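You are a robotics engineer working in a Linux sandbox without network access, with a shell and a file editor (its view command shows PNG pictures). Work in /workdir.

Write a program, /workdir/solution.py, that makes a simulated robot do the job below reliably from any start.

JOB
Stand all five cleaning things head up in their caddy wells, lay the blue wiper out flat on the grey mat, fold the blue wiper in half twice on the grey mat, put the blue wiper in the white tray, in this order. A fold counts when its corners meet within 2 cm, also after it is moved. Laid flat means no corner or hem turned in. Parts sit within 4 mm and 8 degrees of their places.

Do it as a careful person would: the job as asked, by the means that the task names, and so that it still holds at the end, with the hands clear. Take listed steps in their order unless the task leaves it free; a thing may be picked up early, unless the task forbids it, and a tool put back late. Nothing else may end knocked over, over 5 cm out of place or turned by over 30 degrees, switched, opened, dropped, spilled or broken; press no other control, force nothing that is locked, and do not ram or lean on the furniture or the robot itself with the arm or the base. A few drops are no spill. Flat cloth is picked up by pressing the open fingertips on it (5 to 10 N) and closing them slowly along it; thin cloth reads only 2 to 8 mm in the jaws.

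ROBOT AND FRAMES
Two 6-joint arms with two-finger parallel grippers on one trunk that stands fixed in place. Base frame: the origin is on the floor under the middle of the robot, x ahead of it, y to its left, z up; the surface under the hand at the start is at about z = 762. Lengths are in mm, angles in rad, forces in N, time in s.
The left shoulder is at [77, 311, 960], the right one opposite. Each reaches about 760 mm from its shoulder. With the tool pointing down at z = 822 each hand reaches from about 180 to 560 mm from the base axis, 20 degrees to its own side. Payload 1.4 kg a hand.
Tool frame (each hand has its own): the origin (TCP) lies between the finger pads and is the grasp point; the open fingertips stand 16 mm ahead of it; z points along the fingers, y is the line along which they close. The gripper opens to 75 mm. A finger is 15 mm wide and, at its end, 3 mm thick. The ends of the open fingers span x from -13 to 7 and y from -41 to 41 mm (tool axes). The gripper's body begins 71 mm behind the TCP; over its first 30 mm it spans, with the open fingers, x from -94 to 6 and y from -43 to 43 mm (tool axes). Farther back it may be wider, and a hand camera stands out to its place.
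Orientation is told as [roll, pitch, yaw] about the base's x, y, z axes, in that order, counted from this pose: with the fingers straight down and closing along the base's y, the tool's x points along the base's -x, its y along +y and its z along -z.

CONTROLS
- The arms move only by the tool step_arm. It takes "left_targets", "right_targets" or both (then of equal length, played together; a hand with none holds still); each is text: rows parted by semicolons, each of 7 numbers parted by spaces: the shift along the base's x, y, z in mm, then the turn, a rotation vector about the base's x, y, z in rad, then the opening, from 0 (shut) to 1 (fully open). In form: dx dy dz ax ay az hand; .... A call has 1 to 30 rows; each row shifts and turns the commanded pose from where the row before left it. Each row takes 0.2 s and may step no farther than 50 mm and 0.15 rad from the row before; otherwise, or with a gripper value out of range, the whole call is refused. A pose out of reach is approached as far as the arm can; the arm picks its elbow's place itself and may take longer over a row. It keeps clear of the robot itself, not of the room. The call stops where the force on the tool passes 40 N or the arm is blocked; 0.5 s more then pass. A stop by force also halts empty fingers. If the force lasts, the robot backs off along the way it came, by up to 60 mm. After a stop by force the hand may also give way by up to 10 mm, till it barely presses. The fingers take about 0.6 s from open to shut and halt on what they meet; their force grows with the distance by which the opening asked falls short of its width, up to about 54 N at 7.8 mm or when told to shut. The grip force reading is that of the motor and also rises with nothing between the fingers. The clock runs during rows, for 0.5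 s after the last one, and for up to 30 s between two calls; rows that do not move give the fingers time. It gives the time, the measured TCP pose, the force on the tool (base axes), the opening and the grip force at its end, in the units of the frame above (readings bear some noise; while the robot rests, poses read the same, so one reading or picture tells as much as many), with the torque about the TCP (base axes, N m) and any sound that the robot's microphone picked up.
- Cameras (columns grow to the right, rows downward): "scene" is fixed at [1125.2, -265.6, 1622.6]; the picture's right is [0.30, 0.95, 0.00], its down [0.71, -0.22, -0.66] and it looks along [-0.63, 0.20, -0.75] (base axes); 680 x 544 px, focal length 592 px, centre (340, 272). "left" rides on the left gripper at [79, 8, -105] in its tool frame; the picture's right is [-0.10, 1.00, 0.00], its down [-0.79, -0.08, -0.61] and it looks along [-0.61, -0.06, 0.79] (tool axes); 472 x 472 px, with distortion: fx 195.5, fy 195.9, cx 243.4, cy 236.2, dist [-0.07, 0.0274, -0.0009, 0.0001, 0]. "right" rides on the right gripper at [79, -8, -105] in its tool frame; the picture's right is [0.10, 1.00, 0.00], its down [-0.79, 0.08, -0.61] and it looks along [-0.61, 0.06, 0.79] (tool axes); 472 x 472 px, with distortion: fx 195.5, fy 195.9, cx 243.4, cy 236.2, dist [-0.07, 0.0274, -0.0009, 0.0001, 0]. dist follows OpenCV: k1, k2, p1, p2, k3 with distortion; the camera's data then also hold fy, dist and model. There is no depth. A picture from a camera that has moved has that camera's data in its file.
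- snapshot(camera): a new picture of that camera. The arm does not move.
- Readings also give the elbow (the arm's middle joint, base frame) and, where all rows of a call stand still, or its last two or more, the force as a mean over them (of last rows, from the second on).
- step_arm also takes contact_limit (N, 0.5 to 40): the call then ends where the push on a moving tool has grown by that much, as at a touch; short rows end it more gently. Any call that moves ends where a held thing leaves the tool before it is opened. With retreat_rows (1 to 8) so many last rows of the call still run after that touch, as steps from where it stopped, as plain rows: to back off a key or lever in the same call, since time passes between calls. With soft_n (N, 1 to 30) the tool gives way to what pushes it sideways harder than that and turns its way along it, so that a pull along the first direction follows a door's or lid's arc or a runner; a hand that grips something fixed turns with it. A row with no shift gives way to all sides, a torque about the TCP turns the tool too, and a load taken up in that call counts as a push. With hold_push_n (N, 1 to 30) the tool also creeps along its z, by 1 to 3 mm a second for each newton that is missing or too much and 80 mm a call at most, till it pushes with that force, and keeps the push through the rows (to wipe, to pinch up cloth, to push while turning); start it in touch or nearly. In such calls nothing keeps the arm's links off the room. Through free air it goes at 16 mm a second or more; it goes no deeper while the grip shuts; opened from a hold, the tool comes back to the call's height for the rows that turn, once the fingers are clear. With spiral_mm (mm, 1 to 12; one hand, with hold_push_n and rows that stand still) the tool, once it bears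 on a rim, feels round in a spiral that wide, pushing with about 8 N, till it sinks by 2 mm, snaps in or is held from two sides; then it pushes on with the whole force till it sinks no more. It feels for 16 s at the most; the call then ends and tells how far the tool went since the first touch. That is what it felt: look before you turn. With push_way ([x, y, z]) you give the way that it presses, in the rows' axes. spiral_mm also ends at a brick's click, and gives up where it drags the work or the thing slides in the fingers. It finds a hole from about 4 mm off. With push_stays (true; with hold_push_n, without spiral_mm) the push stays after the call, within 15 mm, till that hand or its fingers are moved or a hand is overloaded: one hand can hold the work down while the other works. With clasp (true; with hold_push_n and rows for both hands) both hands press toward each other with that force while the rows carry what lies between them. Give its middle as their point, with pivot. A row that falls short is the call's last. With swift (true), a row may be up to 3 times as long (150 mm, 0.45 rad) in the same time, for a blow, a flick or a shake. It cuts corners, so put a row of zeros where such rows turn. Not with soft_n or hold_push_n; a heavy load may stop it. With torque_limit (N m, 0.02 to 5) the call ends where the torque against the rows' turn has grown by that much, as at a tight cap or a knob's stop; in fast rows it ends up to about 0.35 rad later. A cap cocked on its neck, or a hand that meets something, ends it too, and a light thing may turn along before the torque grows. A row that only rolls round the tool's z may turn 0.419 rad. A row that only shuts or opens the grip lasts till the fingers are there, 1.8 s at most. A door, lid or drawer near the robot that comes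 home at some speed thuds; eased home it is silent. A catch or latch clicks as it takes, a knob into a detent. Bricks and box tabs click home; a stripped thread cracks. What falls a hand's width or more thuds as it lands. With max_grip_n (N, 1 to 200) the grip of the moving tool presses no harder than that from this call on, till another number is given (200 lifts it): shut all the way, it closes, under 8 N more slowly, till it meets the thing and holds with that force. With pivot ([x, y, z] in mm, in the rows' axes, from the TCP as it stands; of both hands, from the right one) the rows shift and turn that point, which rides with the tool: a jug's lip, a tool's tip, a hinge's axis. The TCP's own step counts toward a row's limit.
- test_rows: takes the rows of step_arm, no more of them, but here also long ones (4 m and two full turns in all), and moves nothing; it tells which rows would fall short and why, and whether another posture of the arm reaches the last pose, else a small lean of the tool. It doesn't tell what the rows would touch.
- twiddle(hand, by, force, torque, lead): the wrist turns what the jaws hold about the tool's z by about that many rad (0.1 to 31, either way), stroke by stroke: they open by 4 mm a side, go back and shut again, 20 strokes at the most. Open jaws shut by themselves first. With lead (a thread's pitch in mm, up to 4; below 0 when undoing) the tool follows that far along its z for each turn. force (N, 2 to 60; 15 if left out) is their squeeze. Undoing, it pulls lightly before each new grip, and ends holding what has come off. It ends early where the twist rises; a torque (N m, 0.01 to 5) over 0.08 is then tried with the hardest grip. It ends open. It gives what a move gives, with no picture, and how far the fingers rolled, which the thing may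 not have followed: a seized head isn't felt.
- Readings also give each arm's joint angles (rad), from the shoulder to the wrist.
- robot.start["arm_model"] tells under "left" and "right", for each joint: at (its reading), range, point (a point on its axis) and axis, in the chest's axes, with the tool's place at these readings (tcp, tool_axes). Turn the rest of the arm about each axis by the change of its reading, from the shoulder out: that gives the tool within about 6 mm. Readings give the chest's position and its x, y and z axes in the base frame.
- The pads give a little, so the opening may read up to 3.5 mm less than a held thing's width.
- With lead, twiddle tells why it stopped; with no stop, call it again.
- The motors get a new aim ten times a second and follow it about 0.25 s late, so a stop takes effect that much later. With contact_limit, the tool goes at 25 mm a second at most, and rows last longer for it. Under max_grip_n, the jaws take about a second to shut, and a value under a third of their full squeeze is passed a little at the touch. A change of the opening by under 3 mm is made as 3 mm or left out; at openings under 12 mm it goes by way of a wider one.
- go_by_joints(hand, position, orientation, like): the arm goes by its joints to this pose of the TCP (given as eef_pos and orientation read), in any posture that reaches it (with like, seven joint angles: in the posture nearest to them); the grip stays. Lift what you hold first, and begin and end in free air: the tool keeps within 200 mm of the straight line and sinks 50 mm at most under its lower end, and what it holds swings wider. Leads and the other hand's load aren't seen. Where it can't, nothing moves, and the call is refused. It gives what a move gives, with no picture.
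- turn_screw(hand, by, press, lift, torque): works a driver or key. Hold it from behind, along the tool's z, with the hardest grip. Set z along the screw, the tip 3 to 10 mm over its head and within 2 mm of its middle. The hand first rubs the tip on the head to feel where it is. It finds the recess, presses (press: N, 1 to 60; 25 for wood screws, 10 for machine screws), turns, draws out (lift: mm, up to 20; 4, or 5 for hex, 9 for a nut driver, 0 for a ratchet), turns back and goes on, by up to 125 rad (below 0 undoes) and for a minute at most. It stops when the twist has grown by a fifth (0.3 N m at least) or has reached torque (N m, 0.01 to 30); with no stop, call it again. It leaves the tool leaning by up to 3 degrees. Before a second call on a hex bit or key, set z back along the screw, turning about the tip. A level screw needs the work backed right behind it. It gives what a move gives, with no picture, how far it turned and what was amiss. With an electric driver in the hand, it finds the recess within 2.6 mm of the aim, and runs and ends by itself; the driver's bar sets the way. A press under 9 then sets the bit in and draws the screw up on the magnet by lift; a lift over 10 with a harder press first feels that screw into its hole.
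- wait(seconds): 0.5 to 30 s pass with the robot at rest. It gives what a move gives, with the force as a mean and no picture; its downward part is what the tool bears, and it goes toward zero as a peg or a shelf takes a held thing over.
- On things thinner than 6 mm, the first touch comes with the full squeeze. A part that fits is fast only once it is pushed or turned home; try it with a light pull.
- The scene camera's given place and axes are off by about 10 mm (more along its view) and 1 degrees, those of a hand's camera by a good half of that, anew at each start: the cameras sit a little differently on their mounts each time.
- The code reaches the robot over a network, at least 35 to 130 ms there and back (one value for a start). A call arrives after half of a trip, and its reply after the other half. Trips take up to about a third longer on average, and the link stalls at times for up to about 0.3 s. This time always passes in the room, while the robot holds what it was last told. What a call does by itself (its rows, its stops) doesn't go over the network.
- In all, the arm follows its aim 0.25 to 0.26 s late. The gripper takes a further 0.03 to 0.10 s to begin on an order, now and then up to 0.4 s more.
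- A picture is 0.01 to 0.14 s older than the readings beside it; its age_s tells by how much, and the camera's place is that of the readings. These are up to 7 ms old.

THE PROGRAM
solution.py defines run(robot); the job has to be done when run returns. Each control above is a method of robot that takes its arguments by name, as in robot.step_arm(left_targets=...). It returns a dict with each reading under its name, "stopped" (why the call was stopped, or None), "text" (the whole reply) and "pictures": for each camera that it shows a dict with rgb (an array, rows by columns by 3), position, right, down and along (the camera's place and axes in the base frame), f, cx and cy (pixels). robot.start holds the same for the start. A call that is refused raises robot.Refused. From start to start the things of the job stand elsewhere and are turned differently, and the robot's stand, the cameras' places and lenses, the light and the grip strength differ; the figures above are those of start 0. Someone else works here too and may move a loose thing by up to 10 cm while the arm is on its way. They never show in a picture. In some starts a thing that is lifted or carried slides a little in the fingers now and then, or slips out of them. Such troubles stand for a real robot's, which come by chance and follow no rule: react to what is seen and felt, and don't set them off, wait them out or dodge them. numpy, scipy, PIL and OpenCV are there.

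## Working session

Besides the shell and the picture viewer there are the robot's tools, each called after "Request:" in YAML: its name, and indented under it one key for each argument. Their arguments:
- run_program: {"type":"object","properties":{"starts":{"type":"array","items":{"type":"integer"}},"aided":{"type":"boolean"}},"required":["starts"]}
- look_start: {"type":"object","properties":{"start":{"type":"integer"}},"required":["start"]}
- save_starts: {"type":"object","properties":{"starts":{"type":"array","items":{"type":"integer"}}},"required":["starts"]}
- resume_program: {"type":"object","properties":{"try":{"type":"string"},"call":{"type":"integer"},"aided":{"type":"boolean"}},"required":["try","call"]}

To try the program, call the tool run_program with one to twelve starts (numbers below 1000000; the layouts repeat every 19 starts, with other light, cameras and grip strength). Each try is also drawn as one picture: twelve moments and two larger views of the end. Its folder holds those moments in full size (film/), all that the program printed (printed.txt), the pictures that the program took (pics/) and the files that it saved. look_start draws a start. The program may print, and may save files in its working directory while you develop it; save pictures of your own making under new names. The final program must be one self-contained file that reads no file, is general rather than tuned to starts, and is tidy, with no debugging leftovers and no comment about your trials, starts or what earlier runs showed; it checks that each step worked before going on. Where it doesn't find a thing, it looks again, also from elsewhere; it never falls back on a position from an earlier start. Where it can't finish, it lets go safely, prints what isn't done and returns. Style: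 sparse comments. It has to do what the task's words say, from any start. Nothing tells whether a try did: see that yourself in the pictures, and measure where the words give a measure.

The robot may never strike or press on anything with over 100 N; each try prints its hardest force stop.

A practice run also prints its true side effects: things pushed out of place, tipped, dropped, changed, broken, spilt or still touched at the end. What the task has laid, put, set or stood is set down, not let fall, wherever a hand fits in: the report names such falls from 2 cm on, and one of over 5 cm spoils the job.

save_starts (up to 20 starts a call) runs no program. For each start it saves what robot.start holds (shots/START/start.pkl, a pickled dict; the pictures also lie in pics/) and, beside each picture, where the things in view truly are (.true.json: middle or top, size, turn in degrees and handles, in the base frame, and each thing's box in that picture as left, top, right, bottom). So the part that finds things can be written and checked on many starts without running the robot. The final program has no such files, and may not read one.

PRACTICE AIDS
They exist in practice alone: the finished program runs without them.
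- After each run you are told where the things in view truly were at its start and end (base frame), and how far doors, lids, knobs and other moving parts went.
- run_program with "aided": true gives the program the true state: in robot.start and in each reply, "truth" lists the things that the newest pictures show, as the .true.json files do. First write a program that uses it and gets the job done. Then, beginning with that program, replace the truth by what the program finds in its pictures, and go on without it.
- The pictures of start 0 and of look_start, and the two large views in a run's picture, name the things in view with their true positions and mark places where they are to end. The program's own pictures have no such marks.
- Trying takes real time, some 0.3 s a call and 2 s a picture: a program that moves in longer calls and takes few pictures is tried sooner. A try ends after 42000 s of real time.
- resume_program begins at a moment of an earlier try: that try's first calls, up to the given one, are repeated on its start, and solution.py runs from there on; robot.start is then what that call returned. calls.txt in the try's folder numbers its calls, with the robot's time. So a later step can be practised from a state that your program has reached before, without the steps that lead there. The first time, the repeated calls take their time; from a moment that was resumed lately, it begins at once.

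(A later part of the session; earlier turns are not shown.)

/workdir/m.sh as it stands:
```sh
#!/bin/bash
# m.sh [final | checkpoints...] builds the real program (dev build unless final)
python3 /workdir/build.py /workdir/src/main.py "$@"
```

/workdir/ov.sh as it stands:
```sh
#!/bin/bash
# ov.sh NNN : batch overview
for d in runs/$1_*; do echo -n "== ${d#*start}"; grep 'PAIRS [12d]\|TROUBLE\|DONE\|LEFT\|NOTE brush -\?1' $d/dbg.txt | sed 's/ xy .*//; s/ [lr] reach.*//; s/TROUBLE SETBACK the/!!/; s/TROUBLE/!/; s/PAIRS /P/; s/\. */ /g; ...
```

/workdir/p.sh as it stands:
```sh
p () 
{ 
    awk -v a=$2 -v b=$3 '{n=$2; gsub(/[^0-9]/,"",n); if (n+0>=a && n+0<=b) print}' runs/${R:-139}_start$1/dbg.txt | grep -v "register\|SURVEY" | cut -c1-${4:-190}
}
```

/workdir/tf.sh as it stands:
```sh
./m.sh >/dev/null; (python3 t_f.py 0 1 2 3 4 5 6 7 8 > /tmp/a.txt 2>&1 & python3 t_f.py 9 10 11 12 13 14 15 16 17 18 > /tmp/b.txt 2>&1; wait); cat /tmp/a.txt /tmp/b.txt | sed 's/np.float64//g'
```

```bash
cd /workdir && source p.sh; R=142 p 190 620 653 200; R=142 p 189 400 434 200; W=420 python3 cv.py 5 270 142_190:623-652/half,end,drawn,packet 142_189:404-428/packet,shut,gate,down
```

```text
[1070 #623] PAIRS 1 [7. 5.] xy [7. 5.] rel [[0, 0, 3], [-58, 283, 4], [-63, 281, 2], [-5, -5, 2]]
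[1070 #623] NOTE misfit 4 7 [6. 2. 5. 1.] True [ 418. -105.  793.] 0.2
[1089 #630] NOTE under [-1.3 -0.3 -4.1] [ 0.  -0.4 -0.6] [0. 0. 0.]
[1095 #634] NOTE pushed True -1.5
[1098 #637] NOTE clamp 2.9
[1098 #637] NOTE course 1.15 back 0 x -61 27
[1107 #642] PAIRS drawn [16.  5.] xy [13.  5.] rel [[0, 0, 5], [-55, 280, 4], [-60, 279, 3], [-11, -7, 14]]
[1107 #642] NOTE trailing [ 3. -3.  0.] [8. 1. 6. 3.]
[1118 #645] NOTE arc [-61.4 -31.   20.4]
[1132 #652] PAIRS 2 [16. 21. 13.  6. 15. 18.] xy [16. 21. 13.  5. 15. 17.] rel [[0, 0, 3], [-16, -3, 5], [-20, -6, 2], [-4, -12, 7]]
[1132 #652] NOTE misfit 19 5 [3. 5. 9. 1.] True
[1132 #652] NOTE quad [[-147, -132], [5, -151], [9, 6], [-145, -4]]
[1132 #652] TROUBLE SETBACK the second fold came out askew r reach 0.32 0/19 j3 beam 163 room 140 alcohol dispenser apart 286
[693 #404] PAIRS 2 [3. 5. 7. 6. 9. 5.] xy [3. 4. 5. 6. 8. 4.] rel [[0, 0, 2], [2, 2, 3], [-4, 2, 4], [-5, -2, 6]]
[693 #404] NOTE misfit 8 2 [1. 2. 3. 4.] True
[693 #404] NOTE shadows 0.011 0.05
[693 #404] NOTE quad [[-144, -141], [3, -147], [1, 0], [-147, -3]]
[697 #406] tray 0.84 [-0.8 -0.3 -0. ]
[697 #406] NOTE scoop 0.39 0.85
[706 #410] NOTE under [ 3.  -7.7  1.1] [-1.4 -2.5  4.1] [ 0. -0.  0.]
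[709 #414] NOTE clamp 3.6
[722 #419] NOTE over rim [ 0. 44. 36.] [-74.6  27.7] [ 86.2 154.3] -5 -38 0.85 0.9
[734 #428] PAIRS 2 [13. 13. 18.  6. 10.  5.] xy [13. 13. 17.  6.  9.  5.] rel [[0, 0, 4], [2, -13, 5], [-4, -12, 6], [-7, -16, 8]]
[734 #428] NOTE misfit 21 5 [ 7.  6.  2. 10.] False
[734 #428] TROUBLE SETBACK the blue wiper doesn't lie folded in the tray r reach 0.23 0/10 j3 beam 173 room 72 tray apart 501
[741 #433] PAIRS 2 [13. 13. 18.  6. 10.  5.] xy [13. 13. 17.  6.  9.  5.] rel [[0, 0, 4], [2, -13, 5], [-4, -12, 6], [-7, -16, 8]]
[741 #433] NOTE misfit 19 6 [ 7.  5.  3. 10.] False
```

View /workdir/v/a.png

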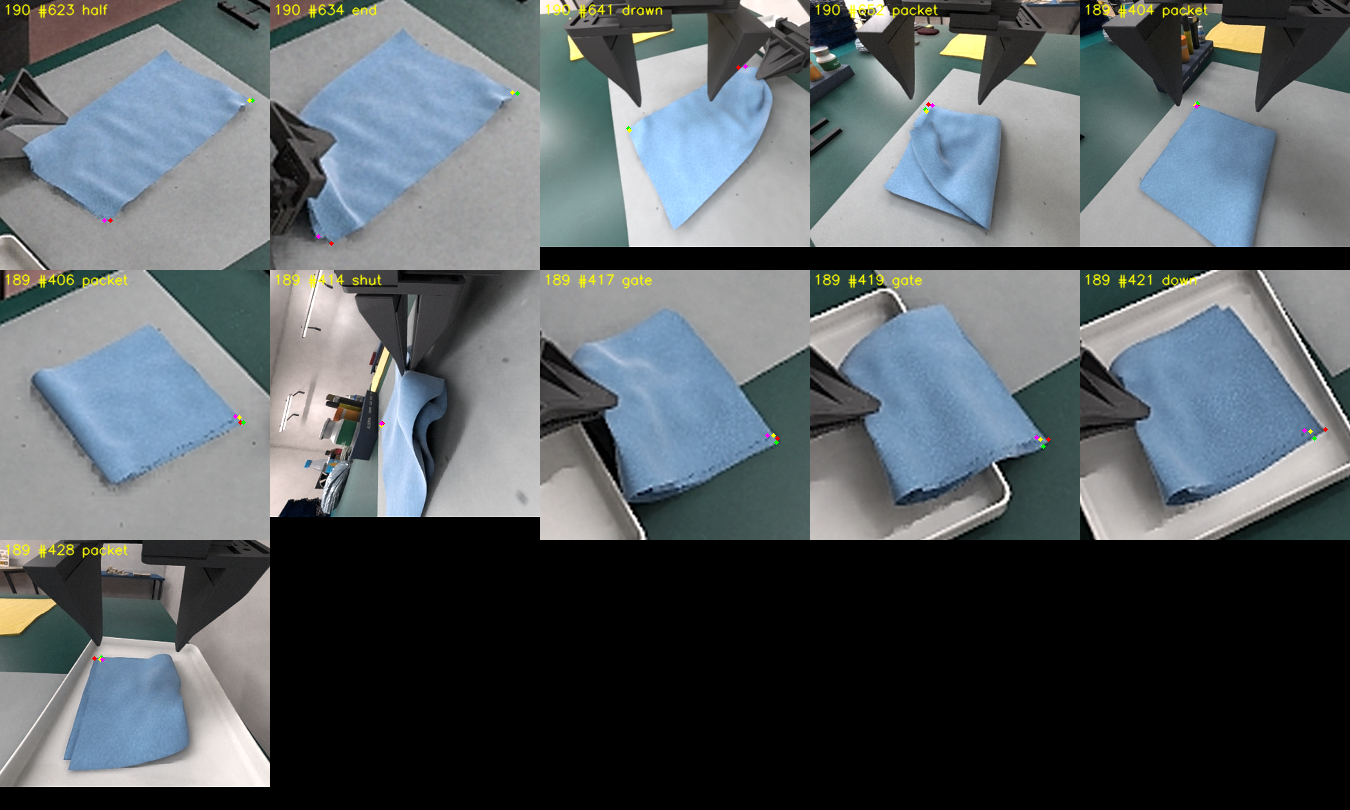

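```bash
cd /workdir && sed -i 's/^CAP, CYCLE = .*/CAP, CYCLE = 1650, 1000/' src/debug.py && ./m.sh && ./tf.sh 2>&1 | tail -4 | cut -c1-200; python3 t_h.py 1 7 | cut -c1-250; ./m.sh; cp -r src old/src_144; rm -rf runs/127_*/pics runs/135_*/pics
```

```text
15 ok [455.  50.] [(0.1, (374.0), (15.0)), ['course 1.15 back 60 x -64 2']] ['TE scoop 0.39 0.85', '1] 0 -40 0.85 0.95'] [8, ['<module>', 'put_away', 'carry'], 'tray'] (63, 'r', 'down')
16 ok [ 505. -100.] [(0.1, (374.0), (15.0)), ['course 1.15 back 0 x -65 23']] ['TE scoop 0.39 0.85', '.] 1 -38 0.85 0.75'] [7, ['<module>', 'put_away', 'carry'], 'tray'] (62, 'r', 'down')
17 ok [405. -50.] [(0.1, (350.0), (25.0)), ['course 1.15 back 0 x -65 23']] ['TE scoop 0.39 0.85', '] -5 -39 0.85 0.85'] [1, ['plough', 'clamp', 'grip'], 'tray'] (39, 'r', 'down')
18 ok [ 455. -100.] [(0.1, (350.0), (15.0)), ['course 1.15 back 0 x -65 23']] ['TE scoop 0.39 0.85', '.7] 4 -38 0.85 0.9'] [8, ['<module>', 'put_away', 'carry'], 'tray'] (39, 'r', 'down')
1 (150, 'lue wiper hangs folded', [12]) (200, 'lue wiper hangs folded', [12]) (240, 'lue wiper hangs folded', [12]) (320, 'ok', []) ('left', 'left', [12]) True True (42, 'l', 'hover')
7 (150, 'lue wiper hangs folded', [12]) (200, 'lue wiper hangs folded', [12]) (240, 'lue wiper hangs folded', [12]) (320, 'ok', []) ('left', 'left', [12]) True True (25, 'r', 'pressed')
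```

Request:
run_program:
  starts: [300,301,302,303,305,306,308,314,315,316,317,318]
  aided: true

```text
start 300: the program ran to its end; ended at 1292 s after 720 calls; force stops 0; side effects: none; picture: runs/144_start300/film.png
truly, at the start (base frame, mm): cleaning caddy middle [617.0, 395.0, 778.0], turned 130.0 degrees; alcohol dispenser middle [475.0, 301.0, 806.0], turned 15.0 degrees; swab tube middle [408.0, 381.0, 803.0], turned -45.0 degrees; flux pen middle [239.0, 391.0, 768.0], turned -177.0 degrees; board brush middle [336.0, 375.0, 776.0], turned 0.0 degrees; cleaning gel bottle middle [382.0, 292.0, 804.0], turned -23.0 degrees; blue wiper middle [341.0, -325.0, 781.0], its own corners [[267.0, -278.0, 763.0], [291.0, -400.0, 771.0], [373.0, -373.0, 772.0], [370.0, -211.0, 761.0]], 28% lying open; grey mat top [455.0, 50.0, 762.0], turned -90.0 degrees; wiper tray top [669.0, -261.0, 764.0], turned -88.0 degrees
truly, at the end (base frame, mm): cleaning caddy middle [612.0, 392.0, 778.0], turned 128.0 degrees; alcohol dispenser middle [659.0, 332.0, 812.0], turned 100.0 degrees; swab tube middle [628.0, 373.0, 809.0], turned -141.0 degrees; flux pen middle [603.0, 403.0, 826.0], turned -151.0 degrees; board brush middle [583.0, 431.0, 830.0], turned 128.0 degrees; cleaning gel bottle middle [559.0, 460.0, 810.0], turned -74.0 degrees; blue wiper middle [672.0, -260.0, 767.0], its own corners [[739.0, -191.0, 765.0], [740.0, -189.0, 765.0], [740.0, -185.0, 767.0], [738.0, -186.0, 775.0]], 26% lying open; grey mat top [455.0, 50.0, 762.0], turned -90.0 degrees; wiper tray top [669.0, -261.0, 764.0], turned -88.0 degrees; white tray middle [669.0, -261.0, 772.0], turned -88.0 degrees
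Setback: the blue wiper doesn't lie folded in the tray.
Setback: there is no room to lay the blue wiper down.
Setback: the blue wiper hangs folded.
The job is done.

start 301: the program ran to its end; ended at 1220 s after 661 calls; force stops 0; side effects: none; picture: runs/144_start301/film.png
truly, at the start (base frame, mm): cleaning caddy middle [650.0, 263.0, 778.0], turned -40.0 degrees; alcohol dispenser middle [470.0, 150.0, 806.0], turned -97.0 degrees; swab tube middle [451.0, 335.0, 803.0], turned 86.0 degrees; flux pen middle [345.0, 228.0, 777.0], turned 0.0 degrees; board brush middle [386.0, 225.0, 776.0], turned 0.0 degrees; cleaning gel bottle middle [448.0, 217.0, 804.0], turned 139.0 degrees; blue wiper middle [395.0, -437.0, 780.0], its own corners [[340.0, -368.0, 761.0], [327.0, -489.0, 783.0], [388.0, -508.0, 766.0], [476.0, -383.0, 761.0]], 28% lying open; grey mat top [505.0, -100.0, 762.0], turned -90.0 degrees; wiper tray top [650.0, -425.0, 764.0], turned -90.0 degrees
truly, at the end (base frame, mm): cleaning caddy middle [649.0, 264.0, 778.0], turned -40.0 degrees; alcohol dispenser middle [590.0, 313.0, 812.0], turned -63.0 degrees; swab tube middle [630.0, 279.0, 809.0], turned 15.0 degrees; flux pen middle [659.0, 255.0, 826.0], turned -29.0 degrees; board brush middle [685.0, 233.0, 830.0], turned 140.0 degrees; cleaning gel bottle middle [715.0, 208.0, 810.0], turned 97.0 degrees; blue wiper middle [647.0, -410.0, 768.0], its own corners [[730.0, -359.0, 766.0], [729.0, -353.0, 765.0], [730.0, -362.0, 775.0], [728.0, -360.0, 775.0]], 26% lying open; grey mat top [505.0, -100.0, 762.0], turned -90.0 degrees; wiper tray top [650.0, -425.0, 764.0], turned -90.0 degrees; white tray middle [650.0, -425.0, 772.0], turned -90.0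 degrees
Setback: the blue wiper doesn't lie folded in the tray.
The job is done.

start 302: the program ran to its end; ended at 1197 s after 672 calls; force stops 0; side effects: none; picture: runs/144_start302/film.png
truly, at the start (base frame, mm): cleaning caddy middle [456.0, 339.0, 778.0], turned 88.0 degrees; alcohol dispenser middle [394.0, 190.0, 806.0], turned -91.0 degrees; swab tube middle [284.0, 405.0, 803.0], turned 19.0 degrees; flux pen middle [245.0, 265.0, 777.0], turned 1.0 degrees; board brush middle [286.0, 275.0, 776.0], turned 0.0 degrees; cleaning gel bottle middle [368.0, 380.0, 804.0], turned -36.0 degrees; blue wiper middle [293.0, -407.0, 778.0], its own corners [[226.0, -347.0, 761.0], [224.0, -482.0, 761.0], [288.0, -470.0, 781.0], [393.0, -310.0, 761.0]], 30% lying open; grey mat top [405.0, -50.0, 762.0], turned -90.0 degrees; wiper tray top [588.0, -368.0, 764.0], turned -82.0 degrees; white tray middle [588.0, -368.0, 772.0], turned -82.0 degrees
truly, at the end (base frame, mm): cleaning caddy middle [456.0, 339.0, 778.0], turned 88.0 degrees; alcohol dispenser middle [452.0, 263.0, 812.0], turned 176.0 degrees; swab tube middle [455.0, 314.0, 809.0], turned 106.0 degrees; flux pen middle [457.0, 352.0, 826.0], turned 23.0 degrees; board brush middle [458.0, 386.0, 830.0], turned 88.0 degrees; cleaning gel bottle middle [459.0, 424.0, 810.0], turned 81.0 degrees; blue wiper middle [591.0, -361.0, 767.0], its own corners [[652.0, -286.0, 765.0], [653.0, -283.0, 765.0], [658.0, -284.0, 765.0], [654.0, -290.0, 769.0]], 27% lying open; grey mat top [405.0, -50.0, 762.0], turned -90.0 degrees; wiper tray top [588.0, -368.0, 764.0], turned -82.0 degrees; white tray middle [588.0, -368.0, 772.0], turned -82.0 degrees
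The job is done.

start 303: the program ran to its end; ended at 1663 s after 902 calls; force stops 0; side effects: none; picture: runs/144_start303/film.png
truly, at the start (base frame, mm): cleaning caddy middle [602.0, 141.0, 778.0], turned 5.0 degrees; alcohol dispenser middle [447.0, 157.0, 806.0], turned -103.0 degrees; swab tube middle [250.0, 204.0, 803.0], turned 105.0 degrees; flux pen middle [294.0, 232.0, 777.0], turned 0.0 degrees; board brush middle [336.0, 225.0, 776.0], turned 0.0 degrees; cleaning gel bottle middle [555.0, 218.0, 804.0], turned -17.0 degrees; blue wiper middle [324.0, -412.0, 777.0], its own corners [[278.0, -359.0, 761.0], [263.0, -479.0, 793.0], [315.0, -481.0, 766.0], [412.0, -351.0, 761.0]], 29% lying open; grey mat top [455.0, -100.0, 762.0], turned -90.0 degrees; wiper tray top [618.0, -421.0, 764.0], turned -95.0 degrees; white tray middle [618.0, -421.0, 772.0], turned -95.0 degrees; white plastic bag middle [681.0, 510.0, 788.0]
truly, at the end (base frame, mm): cleaning caddy middle [599.0, 141.0, 778.0], turned 5.0 degrees; alcohol dispenser middle [522.0, 135.0, 812.0], turned -127.0 degrees; swab tube middle [576.0, 138.0, 809.0], turned -174.0 degrees; flux pen middle [612.0, 143.0, 826.0], turned 47.0 degrees; board brush middle [646.0, 146.0, 830.0], turned 5.0 degrees; cleaning gel bottle middle [685.0, 149.0, 810.0], turned -84.0 degrees; blue wiper middle [340.0, -163.0, 770.0], its own corners [[325.0, -279.0, 763.0], [312.0, -125.0, 763.0], [448.0, -17.0, 763.0], [361.0, -92.0, 763.0]], 41% lying open; grey mat top [455.0, -100.0, 762.0], turned -90.0 degrees; wiper tray top [618.0, -421.0, 764.0], turned -95.0 degrees; white tray middle [618.0, -421.0, 772.0], turned -95.0 degrees
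Setback: there is no room to lay the blue wiper down.
Setback: the blue wiper hangs folded.
Setback: the blue wiper hangs folded.
Setback: the blue wiper hangs folded.
Not done: laying the blue wiper out flat; the first fold; the second fold; putting the blue wiper in the tray.

start 305: the program ran to its end; ended at 1016 s after 552 calls; force stops 0; side effects: none; picture: runs/144_start305/film.png
truly, at the start (base frame, mm): cleaning caddy middle [528.0, 207.0, 779.0], turned 106.0 degrees; alcohol dispenser middle [410.0, 150.0, 806.0], turned -85.0 degrees; swab tube middle [412.0, 240.0, 803.0], turned -127.0 degrees; flux pen middle [236.0, 288.0, 767.0], turned 164.0 degrees; board brush middle [334.0, 226.0, 776.0], turned 0.0 degrees; cleaning gel bottle middle [347.0, 129.0, 804.0], turned -113.0 degrees; blue wiper middle [314.0, -441.0, 784.0], its own corners [[269.0, -379.0, 762.0], [291.0, -492.0, 772.0], [319.0, -508.0, 761.0], [362.0, -343.0, 761.0]], 23% lying open; grey mat top [455.0, -100.0, 762.0], turned -90.0 degrees; wiper tray top [635.0, -425.0, 764.0], turned -83.0 degrees; white tray middle [635.0, -425.0, 772.0], turned -83.0 degrees
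truly, at the end (base frame, mm): cleaning caddy middle [527.0, 207.0, 779.0], turned 106.0 degrees; alcohol dispenser middle [547.0, 135.0, 814.0], turned -144.0 degrees; swab tube middle [533.0, 184.0, 810.0], turned 143.0 degrees; flux pen middle [523.0, 221.0, 827.0], turned -111.0 degrees; board brush middle [514.0, 255.0, 831.0], turned 106.0 degrees; blue wiper middle [629.0, -421.0, 767.0], its own corners [[712.0, -370.0, 765.0], [714.0, -368.0, 766.0], [711.0, -366.0, 766.0], [709.0, -370.0, 768.0]], 26% lying open; grey mat top [455.0, -100.0, 762.0], turned -90.0 degrees; wiper tray top [635.0, -425.0, 764.0], turned -83.0 degrees; white tray middle [635.0, -425.0, 772.0], turned -83.0 degrees
The job is done.

start 306: the program ran to its end; ended at 1682 s after 963 calls; force stops 0; side effects: none; picture: runs/144_start306/film.png
truly, at the start (base frame, mm): cleaning caddy middle [511.0, 219.0, 779.0], turned 111.0 degrees; alcohol dispenser middle [398.0, 198.0, 806.0], turned 71.0 degrees; swab tube middle [390.0, 267.0, 803.0], turned -8.0 degrees; flux pen middle [243.0, 273.0, 777.0], turned -3.0 degrees; board brush middle [286.0, 275.0, 776.0], turned 0.0 degrees; cleaning gel bottle middle [275.0, 395.0, 804.0], turned 141.0 degrees; blue wiper middle [301.0, -392.0, 778.0], its own corners [[234.0, -342.0, 761.0], [266.0, -470.0, 788.0], [317.0, -462.0, 772.0], [351.0, -276.0, 761.0]], 30% lying open; grey mat top [405.0, -50.0, 762.0], turned -90.0 degrees; wiper tray top [571.0, -380.0, 764.0], turned -95.0 degrees; white tray middle [571.0, -380.0, 772.0], turned -95.0 degrees; white plastic bag middle [631.0, 560.0, 788.0]
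truly, at the end (base frame, mm): cleaning caddy middle [510.0, 219.0, 779.0], turned 111.0 degrees; alcohol dispenser middle [536.0, 149.0, 814.0], turned -29.0 degrees; swab tube middle [519.0, 197.0, 810.0], turned -48.0 degrees; flux pen middle [504.0, 233.0, 827.0], turned 78.0 degrees; board brush middle [492.0, 265.0, 831.0], turned 111.0 degrees; cleaning gel bottle middle [478.0, 300.0, 810.0], turned 132.0 degrees; blue wiper middle [417.0, -68.0, 764.0], its own corners [[277.0, -214.0, 763.0], [274.0, 71.0, 763.0], [549.0, 82.0, 763.0], [568.0, -206.0, 763.0]], 97% lying open; wiper tray top [571.0, -381.0, 764.0], turned -95.0 degrees; white tray middle [571.0, -381.0, 772.0], turned -95.0 degrees; bench wiper middle [849.0, 101.0, 763.0], its own corners [[1036.0, -44.0, 763.0], [993.0, 277.0, 765.0], [673.0, 240.0, 763.0], [715.0, -80.0, 764.0]], 100% lying open
Setback: the first fold came out askew.
Setback: the blue wiper hangs folded.
Setback: the first fold came out askew.
Setback: the blue wiper doesn't lie folded in the tray.
Setback: the first fold came out askew.
Not done: laying the blue wiper out flat; the first fold; the second fold; putting the blue wiper in the tray.

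start 308: the program ran to its end; ended at 1727 s after 930 calls; force stops 0; side effects: none; picture: runs/144_start308/film.png
truly, at the start (base frame, mm): cleaning caddy middle [582.0, 373.0, 778.0], turned -88.0 degrees; alcohol dispenser middle [486.0, 301.0, 806.0], turned -71.0 degrees; swab tube middle [471.0, 513.0, 803.0], turned -132.0 degrees; flux pen middle [312.0, 366.0, 767.0], turned -5.0 degrees; board brush middle [386.0, 375.0, 776.0], turned 0.0 degrees; cleaning gel bottle middle [721.0, 378.0, 804.0], turned -149.0 degrees; blue wiper middle [402.0, -250.0, 780.0], its own corners [[353.0, -205.0, 762.0], [352.0, -314.0, 782.0], [437.0, -320.0, 772.0], [475.0, -178.0, 761.0]], 25% lying open; grey mat top [505.0, 50.0, 762.0], turned -90.0 degrees; wiper tray top [668.0, -267.0, 764.0], turned -86.0 degrees; white tray middle [668.0, -267.0, 772.0], turned -86.0 degrees
truly, at the end (base frame, mm): cleaning caddy middle [579.0, 373.0, 778.0], turned -87.0 degrees; alcohol dispenser middle [574.0, 448.0, 812.0], turned 36.0 degrees; swab tube middle [578.0, 397.0, 809.0], turned -174.0 degrees; flux pen middle [580.0, 359.0, 826.0], turned 68.0 degrees; board brush middle [582.0, 326.0, 830.0], turned 93.0 degrees; cleaning gel bottle middle [584.0, 287.0, 810.0], turned -162.0 degrees; blue wiper middle [660.0, -270.0, 768.0], its own corners [[722.0, -194.0, 771.0], [725.0, -196.0, 767.0], [726.0, -195.0, 765.0], [721.0, -199.0, 772.0]], 26% lying open; grey mat top [505.0, 50.0, 762.0], turned -90.0 degrees; wiper tray top [668.0, -267.0, 764.0], turned -86.0 degrees; white tray middle [668.0, -267.0, 772.0], turned -86.0 degrees
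Setback: the fingers don't hold the blue wiper.
Setback: the fingers don't hold the blue wiper.
Setback: the blue wiper hangs folded.
Setback: the blue wiper hangs folded.
The job is done.

start 314: the program ran to its end; ended at 1349 s after 770 calls; force stops 0; side effects: none; picture: runs/144_start314/film.png
truly, at the start (base frame, mm): cleaning caddy middle [661.0, 266.0, 779.0], turned 94.0 degrees; alcohol dispenser middle [456.0, 257.0, 806.0], turned -16.0 degrees; swab tube middle [484.0, 481.0, 803.0], turned 68.0 degrees; flux pen middle [294.0, 332.0, 777.0], turned 0.0 degrees; board brush middle [344.0, 331.0, 776.0], turned 5.0 degrees; cleaning gel bottle middle [520.0, 406.0, 804.0], turned 41.0 degrees; blue wiper middle [315.0, -344.0, 777.0], its own corners [[275.0, -294.0, 761.0], [264.0, -423.0, 761.0], [300.0, -407.0, 786.0], [389.0, -263.0, 761.0]], 28% lying open; grey mat top [455.0, 0.0, 762.0], turned -90.0 degrees; wiper tray top [613.0, -331.0, 764.0], turned -87.0 degrees
truly, at the end (base frame, mm): cleaning caddy middle [651.0, 268.0, 779.0], turned 95.0 degrees; alcohol dispenser middle [657.0, 193.0, 814.0], turned 6.0 degrees; swab tube middle [653.0, 245.0, 810.0], turned 27.0 degrees; flux pen middle [649.0, 283.0, 827.0], turned -43.0 degrees; board brush middle [647.0, 316.0, 831.0], turned 95.0 degrees; cleaning gel bottle middle [642.0, 354.0, 810.0], turned 87.0 degrees; blue wiper middle [616.0, -320.0, 767.0], its own corners [[690.0, -253.0, 768.0], [688.0, -250.0, 767.0], [683.0, -251.0, 765.0], [687.0, -256.0, 771.0]], 26% lying open; grey mat top [455.0, 0.0, 762.0], turned -90.0 degrees; wiper tray top [613.0, -331.0, 764.0], turned -87.0 degrees; white tray middle [613.0, -331.0, 772.0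], turned -87.0 degrees
The job is done.

start 315: the program ran to its end; ended at 1300 s after 716 calls; force stops 0; side effects: none; picture: runs/144_start315/film.png
truly, at the start (base frame, mm): cleaning caddy middle [492.0, 382.0, 778.0], turned 67.0 degrees; alcohol dispenser middle [364.0, 257.0, 806.0], turned -100.0 degrees; swab tube middle [304.0, 431.0, 803.0], turned -24.0 degrees; flux pen middle [219.0, 330.0, 767.0], turned 1.0 degrees; board brush middle [283.0, 328.0, 776.0], turned 0.0 degrees; cleaning gel bottle middle [333.0, 349.0, 804.0], turned -27.0 degrees; blue wiper middle [271.0, -345.0, 782.0], its own corners [[197.0, -320.0, 761.0], [282.0, -421.0, 776.0], [302.0, -406.0, 780.0], [289.0, -250.0, 762.0]], 27% lying open; grey mat top [405.0, 0.0, 762.0], turned -90.0 degrees; wiper tray top [629.0, -331.0, 764.0], turned -85.0 degrees
truly, at the end (base frame, mm): cleaning caddy middle [491.0, 382.0, 778.0], turned 68.0 degrees; alcohol dispenser middle [462.0, 312.0, 812.0], turned 146.0 degrees; swab tube middle [482.0, 360.0, 809.0], turned 89.0 degrees; flux pen middle [496.0, 395.0, 826.0], turned 89.0 degrees; board brush middle [509.0, 426.0, 830.0], turned 67.0 degrees; cleaning gel bottle middle [523.0, 462.0, 810.0], turned -7.0 degrees; blue wiper middle [630.0, -324.0, 767.0], its own corners [[692.0, -250.0, 766.0], [695.0, -250.0, 767.0], [701.0, -254.0, 766.0], [698.0, -255.0, 771.0]], 26% lying open; grey mat top [405.0, 0.0, 762.0], turned -90.0 degrees; wiper tray top [629.0, -331.0, 764.0], turned -85.0 degrees; white tray middle [629.0, -331.0, 772.0], turned -85.0 degrees
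Setback: there is no room to lay the blue wiper down.
Setback: the blue wiper hangs folded.
Setback: the blue wiper hangs folded.
The job is done.

start 316: the program ran to its end; ended at 1656 s after 870 calls; force stops 0; side effects: none; picture: runs/144_start316/film.png
truly, at the start (base frame, mm): cleaning caddy middle [523.0, 305.0, 778.0], turned 11.0 degrees; alcohol dispenser middle [367.0, 309.0, 806.0], turned -94.0 degrees; swab tube middle [335.0, 511.0, 803.0], turned 27.0 degrees; flux pen middle [207.0, 398.0, 767.0], turned 1.0 degrees; board brush middle [283.0, 380.0, 776.0], turned 1.0 degrees; cleaning gel bottle middle [512.0, 434.0, 804.0], turned -21.0 degrees; blue wiper middle [291.0, -291.0, 780.0], its own corners [[228.0, -257.0, 761.0], [277.0, -384.0, 767.0], [318.0, -355.0, 779.0], [305.0, -166.0, 761.0]], 27% lying open; grey mat top [405.0, 50.0, 762.0], turned -90.0 degrees; wiper tray top [582.0, -269.0, 764.0], turned -82.0 degrees; white tray middle [582.0, -269.0, 772.0], turned -82.0 degrees
truly, at the end (base frame, mm): cleaning caddy middle [523.0, 305.0, 778.0], turned 11.0 degrees; alcohol dispenser middle [447.0, 290.0, 812.0], turned -172.0 degrees; swab tube middle [498.0, 301.0, 809.0], turned 53.0 degrees; flux pen middle [536.0, 309.0, 826.0], turned 104.0 degrees; board brush middle [569.0, 315.0, 830.0], turned 11.0 degrees; cleaning gel bottle middle [606.0, 323.0, 810.0], turned -70.0 degrees; blue wiper middle [347.0, 0.0, 771.0], its own corners [[481.0, 70.0, 763.0], [367.0, -118.0, 763.0], [327.0, -153.0, 763.0], [403.0, 133.0, 763.0]], 41% lying open; grey mat top [405.0, 50.0, 762.0], turned -90.0 degrees; wiper tray top [582.0, -269.0, 764.0], turned -82.0 degrees; white tray middle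 [582.0, -269.0, 772.0], turned -82.0 degrees
Setback: the second fold came out askew.
Setback: the second fold came out askew.
Not done: laying the blue wiper out flat; the first fold; the second fold; putting the blue wiper in the tray.

start 317: the program ran to its end; ended at 1390 s after 780 calls; force stops 0; side effects: none; picture: runs/144_start317/film.png
truly, at the start (base frame, mm): cleaning caddy middle [657.0, 316.0, 778.0], turned -65.0 degrees; alcohol dispenser middle [515.0, 245.0, 806.0], turned -79.0 degrees; swab tube middle [537.0, 345.0, 803.0], turned 89.0 degrees; flux pen middle [469.0, 361.0, 767.0], turned -5.0 degrees; board brush middle [380.0, 331.0, 776.0], turned -2.0 degrees; cleaning gel bottle middle [382.0, 481.0, 804.0], turned 139.0 degrees; blue wiper middle [385.0, -301.0, 778.0], its own corners [[336.0, -234.0, 761.0], [346.0, -344.0, 770.0], [442.0, -408.0, 760.0], [436.0, -193.0, 763.0]], 35% lying open; grey mat top [505.0, 0.0, 762.0], turned -90.0 degrees; wiper tray top [699.0, -325.0, 764.0], turned -97.0 degrees
truly, at the end (base frame, mm): cleaning caddy middle [655.0, 315.0, 778.0], turned -65.0 degrees; alcohol dispenser middle [621.0, 384.0, 812.0], turned -131.0 degrees; swab tube middle [645.0, 336.0, 809.0], turned 159.0 degrees; flux pen middle [661.0, 303.0, 826.0], turned 52.0 degrees; board brush middle [675.0, 272.0, 830.0], turned 116.0 degrees; cleaning gel bottle middle [691.0, 238.0, 810.0], turned 178.0 degrees; blue wiper middle [701.0, -330.0, 767.0], its own corners [[779.0, -270.0, 770.0], [779.0, -271.0, 766.0], [781.0, -267.0, 767.0], [777.0, -266.0, 768.0]], 27% lying open; grey mat top [505.0, 0.0, 762.0], turned -90.0 degrees; wiper tray top [699.0, -325.0, 764.0],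 turned -97.0 degrees; white tray middle [699.0, -325.0, 772.0], turned -97.0 degrees
Setback: the fingers don't hold the blue wiper.
Setback: the fingers don't hold the blue wiper.
Setback: the blue wiper doesn't lie folded in the tray.
Setback: the blue wiper hangs folded.
The job is done.

start 318: the program ran to its end; ended at 1884 s after 1018 calls; force stops 0; side effects: none; picture: runs/144_start318/film.png
truly, at the start (base frame, mm): cleaning caddy middle [557.0, 334.0, 778.0], turned 179.0 degrees; alcohol dispenser middle [379.0, 301.0, 806.0], turned -99.0 degrees; swab tube middle [296.0, 476.0, 803.0], turned 164.0 degrees; flux pen middle [244.0, 369.0, 777.0], turned 177.0 degrees; board brush middle [286.0, 376.0, 776.0], turned 0.0 degrees; cleaning gel bottle middle [504.0, 455.0, 804.0], turned 35.0 degrees; blue wiper middle [306.0, -258.0, 781.0], its own corners [[251.0, -201.0, 763.0], [284.0, -330.0, 765.0], [308.0, -309.0, 803.0], [363.0, -161.0, 761.0]], 25% lying open; grey mat top [405.0, 50.0, 762.0], turned -90.0 degrees; wiper tray top [571.0, -282.0, 764.0], turned -89.0 degrees; white tray middle [571.0, -282.0, 772.0], turned -89.0 degrees
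truly, at the end (base frame, mm): cleaning caddy middle [555.0, 334.0, 778.0], turned 179.0 degrees; alcohol dispenser middle [631.0, 334.0, 812.0], turned -130.0 degrees; swab tube middle [580.0, 335.0, 809.0], turned -168.0 degrees; flux pen middle [541.0, 335.0, 826.0], turned -16.0 degrees; board brush middle [507.0, 335.0, 830.0], turned 180.0 degrees; cleaning gel bottle middle [469.0, 335.0, 810.0], turned -71.0 degrees; blue wiper middle [576.0, -260.0, 767.0], its own corners [[645.0, -187.0, 774.0], [638.0, -187.0, 765.0], [639.0, -189.0, 766.0], [640.0, -190.0, 766.0]], 26% lying open; grey mat top [405.0, 50.0, 762.0], turned -90.0 degrees; wiper tray top [571.0, -282.0, 764.0], turned -89.0 degrees; white tray middle [571.0, -282.0, 772.0], turned -89.0 degrees
The job is done.
```

```bash
cd /workdir; ./ov.sh 144 | sed 's/Pdrawn/Pd/g'; for d in runs/144_start*; do grep -E "NOTE flaws|NOTE uncurl|lifted .* GAP|TROUBLE cure" $d/dbg.txt | grep -B1 -A2 "NOTE uncurl" | sed "s/^/${d:14} /; s/NOTE //" | grep -v "\-\-$" | cut -c1-130; done
```

```text
== 300 | 195 LEFT [] | 322 P1 [7 5] | 341 Pd [6 5] | 352 P2 [11 10 8 4 6 7] | 377 P2 [11 9 8 5 6 7] | 377 !! w doesn't lie folded in tray | 382 P2 [11 9 8 5 6 7] | 415 ! there is no room to lay w down | 489 ! w hangs folded | 665 P1 [5 4] | 683 Pd [5 9] | 695 P2 [4 10 13 7 11 8] | 720 P2 [2 6 11 4 11 8] | 720 DONE
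== 301 | 187 LEFT [] | 315 P1 [4 4] | 333 Pd [3 2] | 343 P2 [4 6 7 4 7 4] | 367 P2 [6 9 13 3 8 5] | 367 !! w doesn't lie folded in tray | 372 P2 [6 9 13 3 8 5] | 572 ! cure there is no room to lay w down | 598 b1 | 608 P1 [4 3] | 627 Pd [5 10] | 637 P2 [2 12 11 12 12 5] | 661 P2 [6 9 9 13 12 3] | 661 DONE
== 302 | 187 LEFT [] | 290 P1 [7 4] | 307 Pd [7 4] | 319 P2 [6 5 9 3 8 9] | 344 P2 [4 4 9 3 9 9] | 344 DONE | 454 P1 [4 7] | 473 Pd [4 4] | 485 P2 [3 11 5 9 3 9] | 510 P2 [1 6 3 5 4 7] | 510 DONE | 616 P1 [4 7] | 635 Pd [4 3] | 646 P2 [4 10 8 7 8 8] | 672 P2 [3 6 6 5 8 8] | 672 DONE
== 303 | 258 LEFT [] | 291 ! there is no room to lay w down | 366 ! w hangs folded x3 | 902 ! LATE
== 305 | 216 LEFT [] | 341 P1 [9 6] | 359 Pd [6 5] | 369 P2 [12 10 6 5 15 12] | 394 P2 [13 9 7 5 17 13] | 394 DONE | 498 P1 [5 6] | 517 Pd [5 8] | 528 P2 [3 9 5 7 6 6] | 552 P2 [3 4 4 4 6 5] | 552 DONE
== 306 | 187 LEFT [] | 308 P1 [3 5] | 308 !! first fold askew | 361 ! w hangs folded | 511 P1 [1 3] | 511 !! first fold askew | 686 P1 [4 18] | 705 Pd [4 20] | 716 P2 [14 24 4 31 12 27] | 740 P2 [16 20 9 26 15 29] | 740 !! w doesn't lie folded in tray | 745 P2 [16 20 9 26 15 29] | 934 P1 [11 4] | 934 !! first fold askew | 963 ! LATE
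== 308 | 227 LEFT [] | 337 P1 [3 5] | 356 Pd [3 10] | 367 P2 [3 17 16 16 15 3] | 378 !! fingers don't hold w | 385 P2 [3 17 16 15 14 3] | 396 !! fingers don't hold w | 486 ! w hangs folded x2 | 874 P1 [3 4] | 894 Pd [3 3] | 905 P2 [12 11 3 3 10 9] | 930 P2 [5 7 5 2 7 9] | 930 DONE
== 314 | 195 LEFT [] | 303 P1 [4 7] | 322 Pd [4 3] | 335 P2 [3 4 4 1 4 4] | 359 P2 [2 2 4 1 5 5] | 359 DONE | 465 P1 [4 5] | 482 Pd [4 5] | 493 P2 [2 12 15 12 14 12] | 517 P2 [2 8 12 11 13 11] | 517 DONE | 715 P1 [7 8] | 734 Pd [2 7] | 746 P2 [4 9 4 6 7 9] | 770 P2 [4 8 5 5 7 9] | 770 DONE
== 315 | 236 LEFT [] | 268 ! there is no room to lay w down | 299 ! w hangs folded | 410 P1 [4 6] | 427 Pd [4 6] | 439 P2 [9 11 5 5 5 8] | 463 P2 [7 7 5 3 5 4] | 463 DONE | 528 ! w hangs folded | 663 P1 [8 4] | 680 Pd [8 5] | 692 P2 [5 14 13 9 8 6] | 716 P2 [3 10 9 7 7 6] | 716 DONE
== 316 | 187 LEFT [] | 314 P1 [13 22] | 334 Pd [13 19] | 345 P2 [11 10 18 16 8 21] | 369 P2 [14 13 20 17 8 19] | 369 DONE | 476 P1 [12 7] | 496 Pd [11 7] | 508 P2 [9 14 6 5 10 14] | 532 P2 [10 13 4 5 10 12] | 532 DONE | 641 P1 [8 46] | 661 Pd [8 49] | 671 P2 [8 17 23 11 27 38] | 671 !! second fold askew | 799 P1 [7 2] | 819 Pd [7 4] | 829 P2 [31 35 5 5 36 39] | 829 !! second fold askew | 870 ! LATE
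== 317 | 187 LEFT [] | 319 P1 [2 7] | 338 Pd [2 6] | 349 P2 [3 13 15 10 12 8] | 359 !! fingers don't hold w | 366 P2 [2 12 14 10 12 9] | 376 !! fingers don't hold w | 510 P1 [20 15] | 529 Pd [20 14] | 540 P2 [8 7 24 12 16 26] | 564 P2 [12 9 24 10 12 20] | 564 !! w doesn't lie folded in tray | 569 P2 [12 9 24 10 12 20] | 593 ! w hangs folded | 727 P1 [4 5] | 745 Pd [5 5] | 755 P2 [6 4 6 6 11 7] | 780 P2 [4 5 5 5 6 4] | 780 DONE
== 318 | 204 LEFT [] | 348 P1 [2 7] | 368 Pd [1 6] | 379 P2 [1 15 9 15 7 19] | 403 P2 [1 5 16 4 16 16] | 403 DONE | 557 b-1 x2 | 963 P1 [19 2] | 981 Pd [15 2] | 992 P2 [13 12 13 2 2 2] | 1018 P2 [11 10 10 2 4 1] | 1018 DONE
301 [1049 #571] flaws 6 4 [2. 2. 4. 3.] [ 1.  1.  4. 10.] [3.4 3.5 3.8 3.6] true [ 5.  2.  2. 17.]
301 [1049 #571] uncurl [348.  57. 761.] left
301 [1053 #572] TROUBLE cure there is no room to lay the blue wiper down l reach -0.40 6/13 j2 beam 120 room 120 alcohol dispenser
301 [1070 #582] flaws 5 4 [1. 2. 4. 3.] [ 1.  2.  5. 10.] [3.4 3.5 3.8 3.6] true [ 5.  2.  2. 17.]
306 [1096 #635] flaws 12 7 [2. 0. 5. 3.] [9. 2. 7. 2.] [3.  3.2 3.5 3.5] true [13.  3.  6.  3.]
306 [1096 #635] uncurl [ 286. -216.  761.] right
306 [1109 #645] lifted right GAP 1.5
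306 [1134 #659] flaws 11 5 [8. 1. 5. 2.] [7. 1. 6. 2.] [3.2 3.2 3.5 3.5] true [9. 3. 6. 3.]
318 [948 #498] flaws 12 5 [10.  2.  7.  1.] [8. 1. 7. 1.] [3.5 3.3 3.5 3.4] true [ 7.  4. 10.  5.]
318 [948 #498] uncurl [ 266. -116.  761.] right
318 [961 #508] lifted right GAP 1.6
318 [987 #522] flaws 10 4 [16.  1.  6.  1.] [16.  1.  8.  1.] [4.5 3.2 3.6 3.4] true [18.  5. 12.  6.]
318 [1240 #661] flaws 2 4 [ 3. 13.  2.  8.] [ 3. 11.  2.  4.] [3.4 4.2 3.3 3.8] true [ 2. 14.  3.  3.]
318 [1240 #661] uncurl [ 568. -122.  761.] right
318 [1254 #672] lifted right GAP 1.6
318 [1282 #686] flaws 10 7 [ 7. 17.  7.  8.] [ 5. 18.  4.  4.] [3.4 4.1 3.5 3.9] true [ 3. 23.  2.  3.]
318 [1439 #772] flaws 11 4 [11.  3.  1.  6.] [9. 2. 3. 4.] [4.1 3.3 3.4 3.3] true [8. 3. 6. 3.]
318 [1439 #772] uncurl [ 275. -103.  761.] right
318 [1454 #782] lifted right GAP 1.4
318 [1483 #796] flaws 9 7 [18.  2.  2.  6.] [18.  2.  3.  4.] [4.7 3.3 3.4 3.3] true [23.  3.  6.  3.]
318 [1645 #890] flaws 7 6 [5. 9. 5. 9.] [3. 4. 5. 3.] [3.3 3.4 3.6 3.7] true [ 2. 14.  6.  2.]
318 [1645 #890] uncurl [ 560. -122.  761.] right
318 [1660 #901] lifted right GAP 1.4
318 [1687 #915] flaws 27 13 [17.  2. 12.  9.] [11.  9.  9.  4.] [3.4 4.  3.5 3.8] true [11. 12.  9.  4.]grep: warning: stray \ before -
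grep: warning: stray \ before -
grep: warning: stray \ before -
grep: warning: stray \ before -
grep: warning: stray \ before -
grep: warning: stray \ before -
grep: warning: stray \ before -
grep: warning: stray \ before -
grep: warning: stray \ before -
grep: warning: stray \ before -
grep: warning: stray \ before -
grep: warning: stray \ before -
```

```bash
cd /workdir; source p.sh; export R=144; p 300 350 383 170; p 301 362 373 170; p 306 308 308 170; p 306 511 511 170; p 306 934 934 170; p 308 367 396 170; p 317 349 376 170; grep -h "no room to lay" runs/144_*/dbg.txt | cut -c1-250
```

```text
[612 #352] PAIRS 2 [11. 10.  8.  4.  6.  7.] xy [11. 10.  6.  4.  5.  4.] rel [[0, 0, 2], [-2, -11, 3], [-5, -9, 2], [-2, -6, 7]]
[612 #352] NOTE misfit 5 6 [3. 1. 3. 8.] True
[612 #352] NOTE shadows 0.009 0.06
[612 #352] NOTE quad [[-146, -135], [6, -136], [-1, 7], [-146, 12]]
[617 #354] tray 0.67 [ 0.7 -3.3 -0. ]
[617 #354] NOTE scoop 0.39 0.85
[627 #359] NOTE under [ 0.1 -5.6 -1.4] [ 0.  -2.2  2.1] [-3.3 -0.8  0. ]
[629 #363] NOTE clamp 3.0
[641 #368] NOTE over rim [ 2. 47. 39.] [-74.6   5.5] [ 80.8 190.3] -1 -51 0.85 0.95
[656 #377] PAIRS 2 [11.  9.  8.  5.  6.  7.] xy [11.  8.  7.  4.  5.  5.] rel [[0, 0, 6], [-5, -10, 6], [-6, -6, 4], [-1, -7, 9]]
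[656 #377] NOTE misfit 26 3 [ 1.  3.  3. 13.] False
[656 #377] TROUBLE SETBACK the blue wiper doesn't lie folded in the tray r reach 0.28 0/13 j3 beam 171 room 69 tray apart 502
[664 #382] PAIRS 2 [11.  9.  8.  5.  6.  7.] xy [11.  8.  7.  4.  5.  5.] rel [[0, 0, 6], [-5, -10, 6], [-6, -6, 4], [-1, -7, 9]]
[664 #382] NOTE misfit 24 3 [ 2.  1.  2. 12.] False
[652 #367] PAIRS 2 [ 6.  9. 13.  3.  8.  5.] xy [ 6.  9. 12.  3.  7.  4.] rel [[0, 0, 4], [3, -5, 4], [4, -8, 5], [2, -12, 7]]
[652 #367] NOTE misfit 42 5 [3. 2. 5. 3.] False
[652 #367] TROUBLE SETBACK the blue wiper doesn't lie folded in the tray r reach 0.24 0/14 j3 beam 158 room 70 tray apart 504
[661 #372] PAIRS 2 [ 6.  9. 13.  3.  8.  5.] xy [ 6.  9. 12.  3.  7.  4.] rel [[0, 0, 4], [3, -5, 4], [4, -8, 5], [2, -12, 7]]
[661 #372] NOTE misfit 42 5 [3. 4. 5. 4.] False
[528 #308] PAIRS 1 [3. 5.] xy [3. 5.] rel [[0, 0, 2], [1, 3, 3], [33, -285, 2], [28, -287, 2]]
[528 #308] NOTE misfit 25 8 [10.  2.  0.  9.] True [ 406. -100.  793.] 0.09
[528 #308] TROUBLE SETBACK the first fold came out askew l reach 0.25 16/17 j3 beam 93 room 91 board brush apart 181
[880 #511] PAIRS 1 [1. 3.] xy [1. 3.] rel [[0, 0, 2], [1, -1, 2], [34, -288, 3], [31, -290, 2]]
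[880 #511] NOTE misfit 28 7 [9. 1. 3. 9.] True [409. -99. 794.] 0.11
[880 #511] TROUBLE SETBACK the first fold came out askew l reach 0.25 16/17 j3 beam 92 room 92 alcohol dispenser apart 184
[1636 #934] PAIRS 1 [11.  4.] xy [11.  4.] rel [[0, 0, 2], [-27, 289, 6], [-27, 293, 6], [11, 2, 4]]
[1636 #934] NOTE misfit 27 8 [10.  4.  2. 16.] True [410. -97. 793.] 0.1
[1636 #934] TROUBLE SETBACK the first fold came out askew l reach 0.26 16/17 j3 beam 93 room 93 board brush apart 183
[648 #367] PAIRS 2 [ 3. 17. 16. 16. 15.  3.] xy [ 3. 17. 16. 16. 15.  2.] rel [[0, 0, 2], [3, 1, 3], [4, 17, 2], [2, 16, 4]]
[648 #367] NOTE misfit 12 2 [ 2.  1.  2. 10.] True
[648 #367] NOTE shadows 0.008 0.04
[648 #367] NOTE quad [[-149, -134], [2, -137], [-1, 9], [-145, 25]]
[652 #369] tray 0.65 [-0.9 -0.9 -0. ]
[652 #369] NOTE scoop 0.39 0.85
[662 #374] NOTE under [ 3.9 -4.8  1.8] [-1.3 -2.4  2.7] [1.7 2.5 0. ]
[666 #378] NOTE clamp 0.0
[666 #378] TROUBLE SETBACK the fingers don't hold the blue wiper r reach 0.34 0/16 j3 beam 86 room 73 tray apart 370
[678 #385] PAIRS 2 [ 3. 17. 16. 15. 14.  3.] xy [ 3. 17. 16. 15. 14.  2.] rel [[0, 0, 2], [2, 2, 3], [2, 17, 2], [0, 16, 4]]
[678 #385] NOTE misfit 11 2 [ 1.  2.  0. 12.] True
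[678 #385] NOTE shadows 0.012 0.05
[678 #385] NOTE in tray [316.3 101.4] [475.6 267.3]
[683 #387] tray 0.65 [-0.8 -0.9 -0. ]
[683 #387] NOTE scoop 0.39 0.85
[694 #392] NOTE under [ 2.5 -5.5  1.5] [-0.8 -1.9  2.1] [0.3 4.7 0. ]
[697 #396] NOTE clamp 0.0
[697 #396] TROUBLE SETBACK the fingers don't hold the blue wiper r reach 0.33 0/16 j3 beam 106 room 66 tray apart 358
[605 #349] PAIRS 2 [ 3. 13. 15. 10. 12.  8.] xy [ 3. 13. 14. 10. 11.  7.] rel [[0, 0, 2], [-3, 0, 2], [-12, 5, 3], [-14, -2, 7]]
[605 #349] NOTE misfit 10 4 [3. 2. 7. 5.] True
[605 #349] NOTE shadows 0.012 0.04
[605 #349] NOTE quad [[-144, -140], [4, -143], [-2, 5], [-139, 6]]
[610 #351] tray 0.93 [-3. -2. -0.]
[610 #351] NOTE scoop 0.39 0.85
[619 #355] NOTE under [-0.3 -5.1 -5.4] [-0.7 -0.7  1.6] [0.1 0.  0. ]
[622 #359] NOTE clamp 0.0
[622 #359] TROUBLE SETBACK the fingers don't hold the blue wiper r reach 0.42 16/17 j3 beam 70 room 70 alcohol dispenser apart 338
[635 #366] PAIRS 2 [ 2. 12. 14. 10. 12.  9.] xy [ 2. 12. 13. 10. 11.  7.] rel [[0, 0, 0], [-2, 0, 0], [-12, 3, 0], [-12, -4, 6]]
[635 #366] NOTE misfit 9 9 [1. 2. 6. 8.] False
[635 #366] NOTE shadows 0.009 0.43
[635 #366] NOTE in tray [334.7 237.4] [513.4 422.4]
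[640 #368] tray 0.93 [-2.9 -2.  -0. ]
[640 #368] NOTE scoop 0.39 0.85
[650 #372] NOTE under [ 2.7 -5.  -4.9] [-1.5 -3.2  2.3] [0.1 0.  0. ]
[652 #376] NOTE clamp 0.0
[652 #376] TROUBLE SETBACK the fingers don't hold the blue wiper r reach 0.43 0/17 j3 beam 86 room 86 alcohol dispenser apart 322
[717 #415] TROUBLE there is no room to lay the blue wiper down r reach 0.25 0/14 j2 beam 62 room 62 alcohol dispenser; l reach 0.37 0/14 j2 beam 64 room 64 alcohol dispenser apart -4
[1053 #572] TROUBLE cure there is no room to lay the blue wiper down l reach -0.40 6/13 j2 beam 120 room 120 alcohol dispenser apart 295
[475 #291] TROUBLE there is no room to lay the blue wiper down r reach 0.20 0/14 j2 beam 62 room 62 alcohol dispenser; l reach 0.16 0/14 j2 beam 64 room 64 alcohol dispenser apart 10
[437 #268] TROUBLE there is no room to lay the blue wiper down r reach 0.25 12/14 j2 beam 62 room 62 alcohol dispenser; l reach 0.26 0/14 j2 beam 64 room 64 alcohol dispenser apart -3
```

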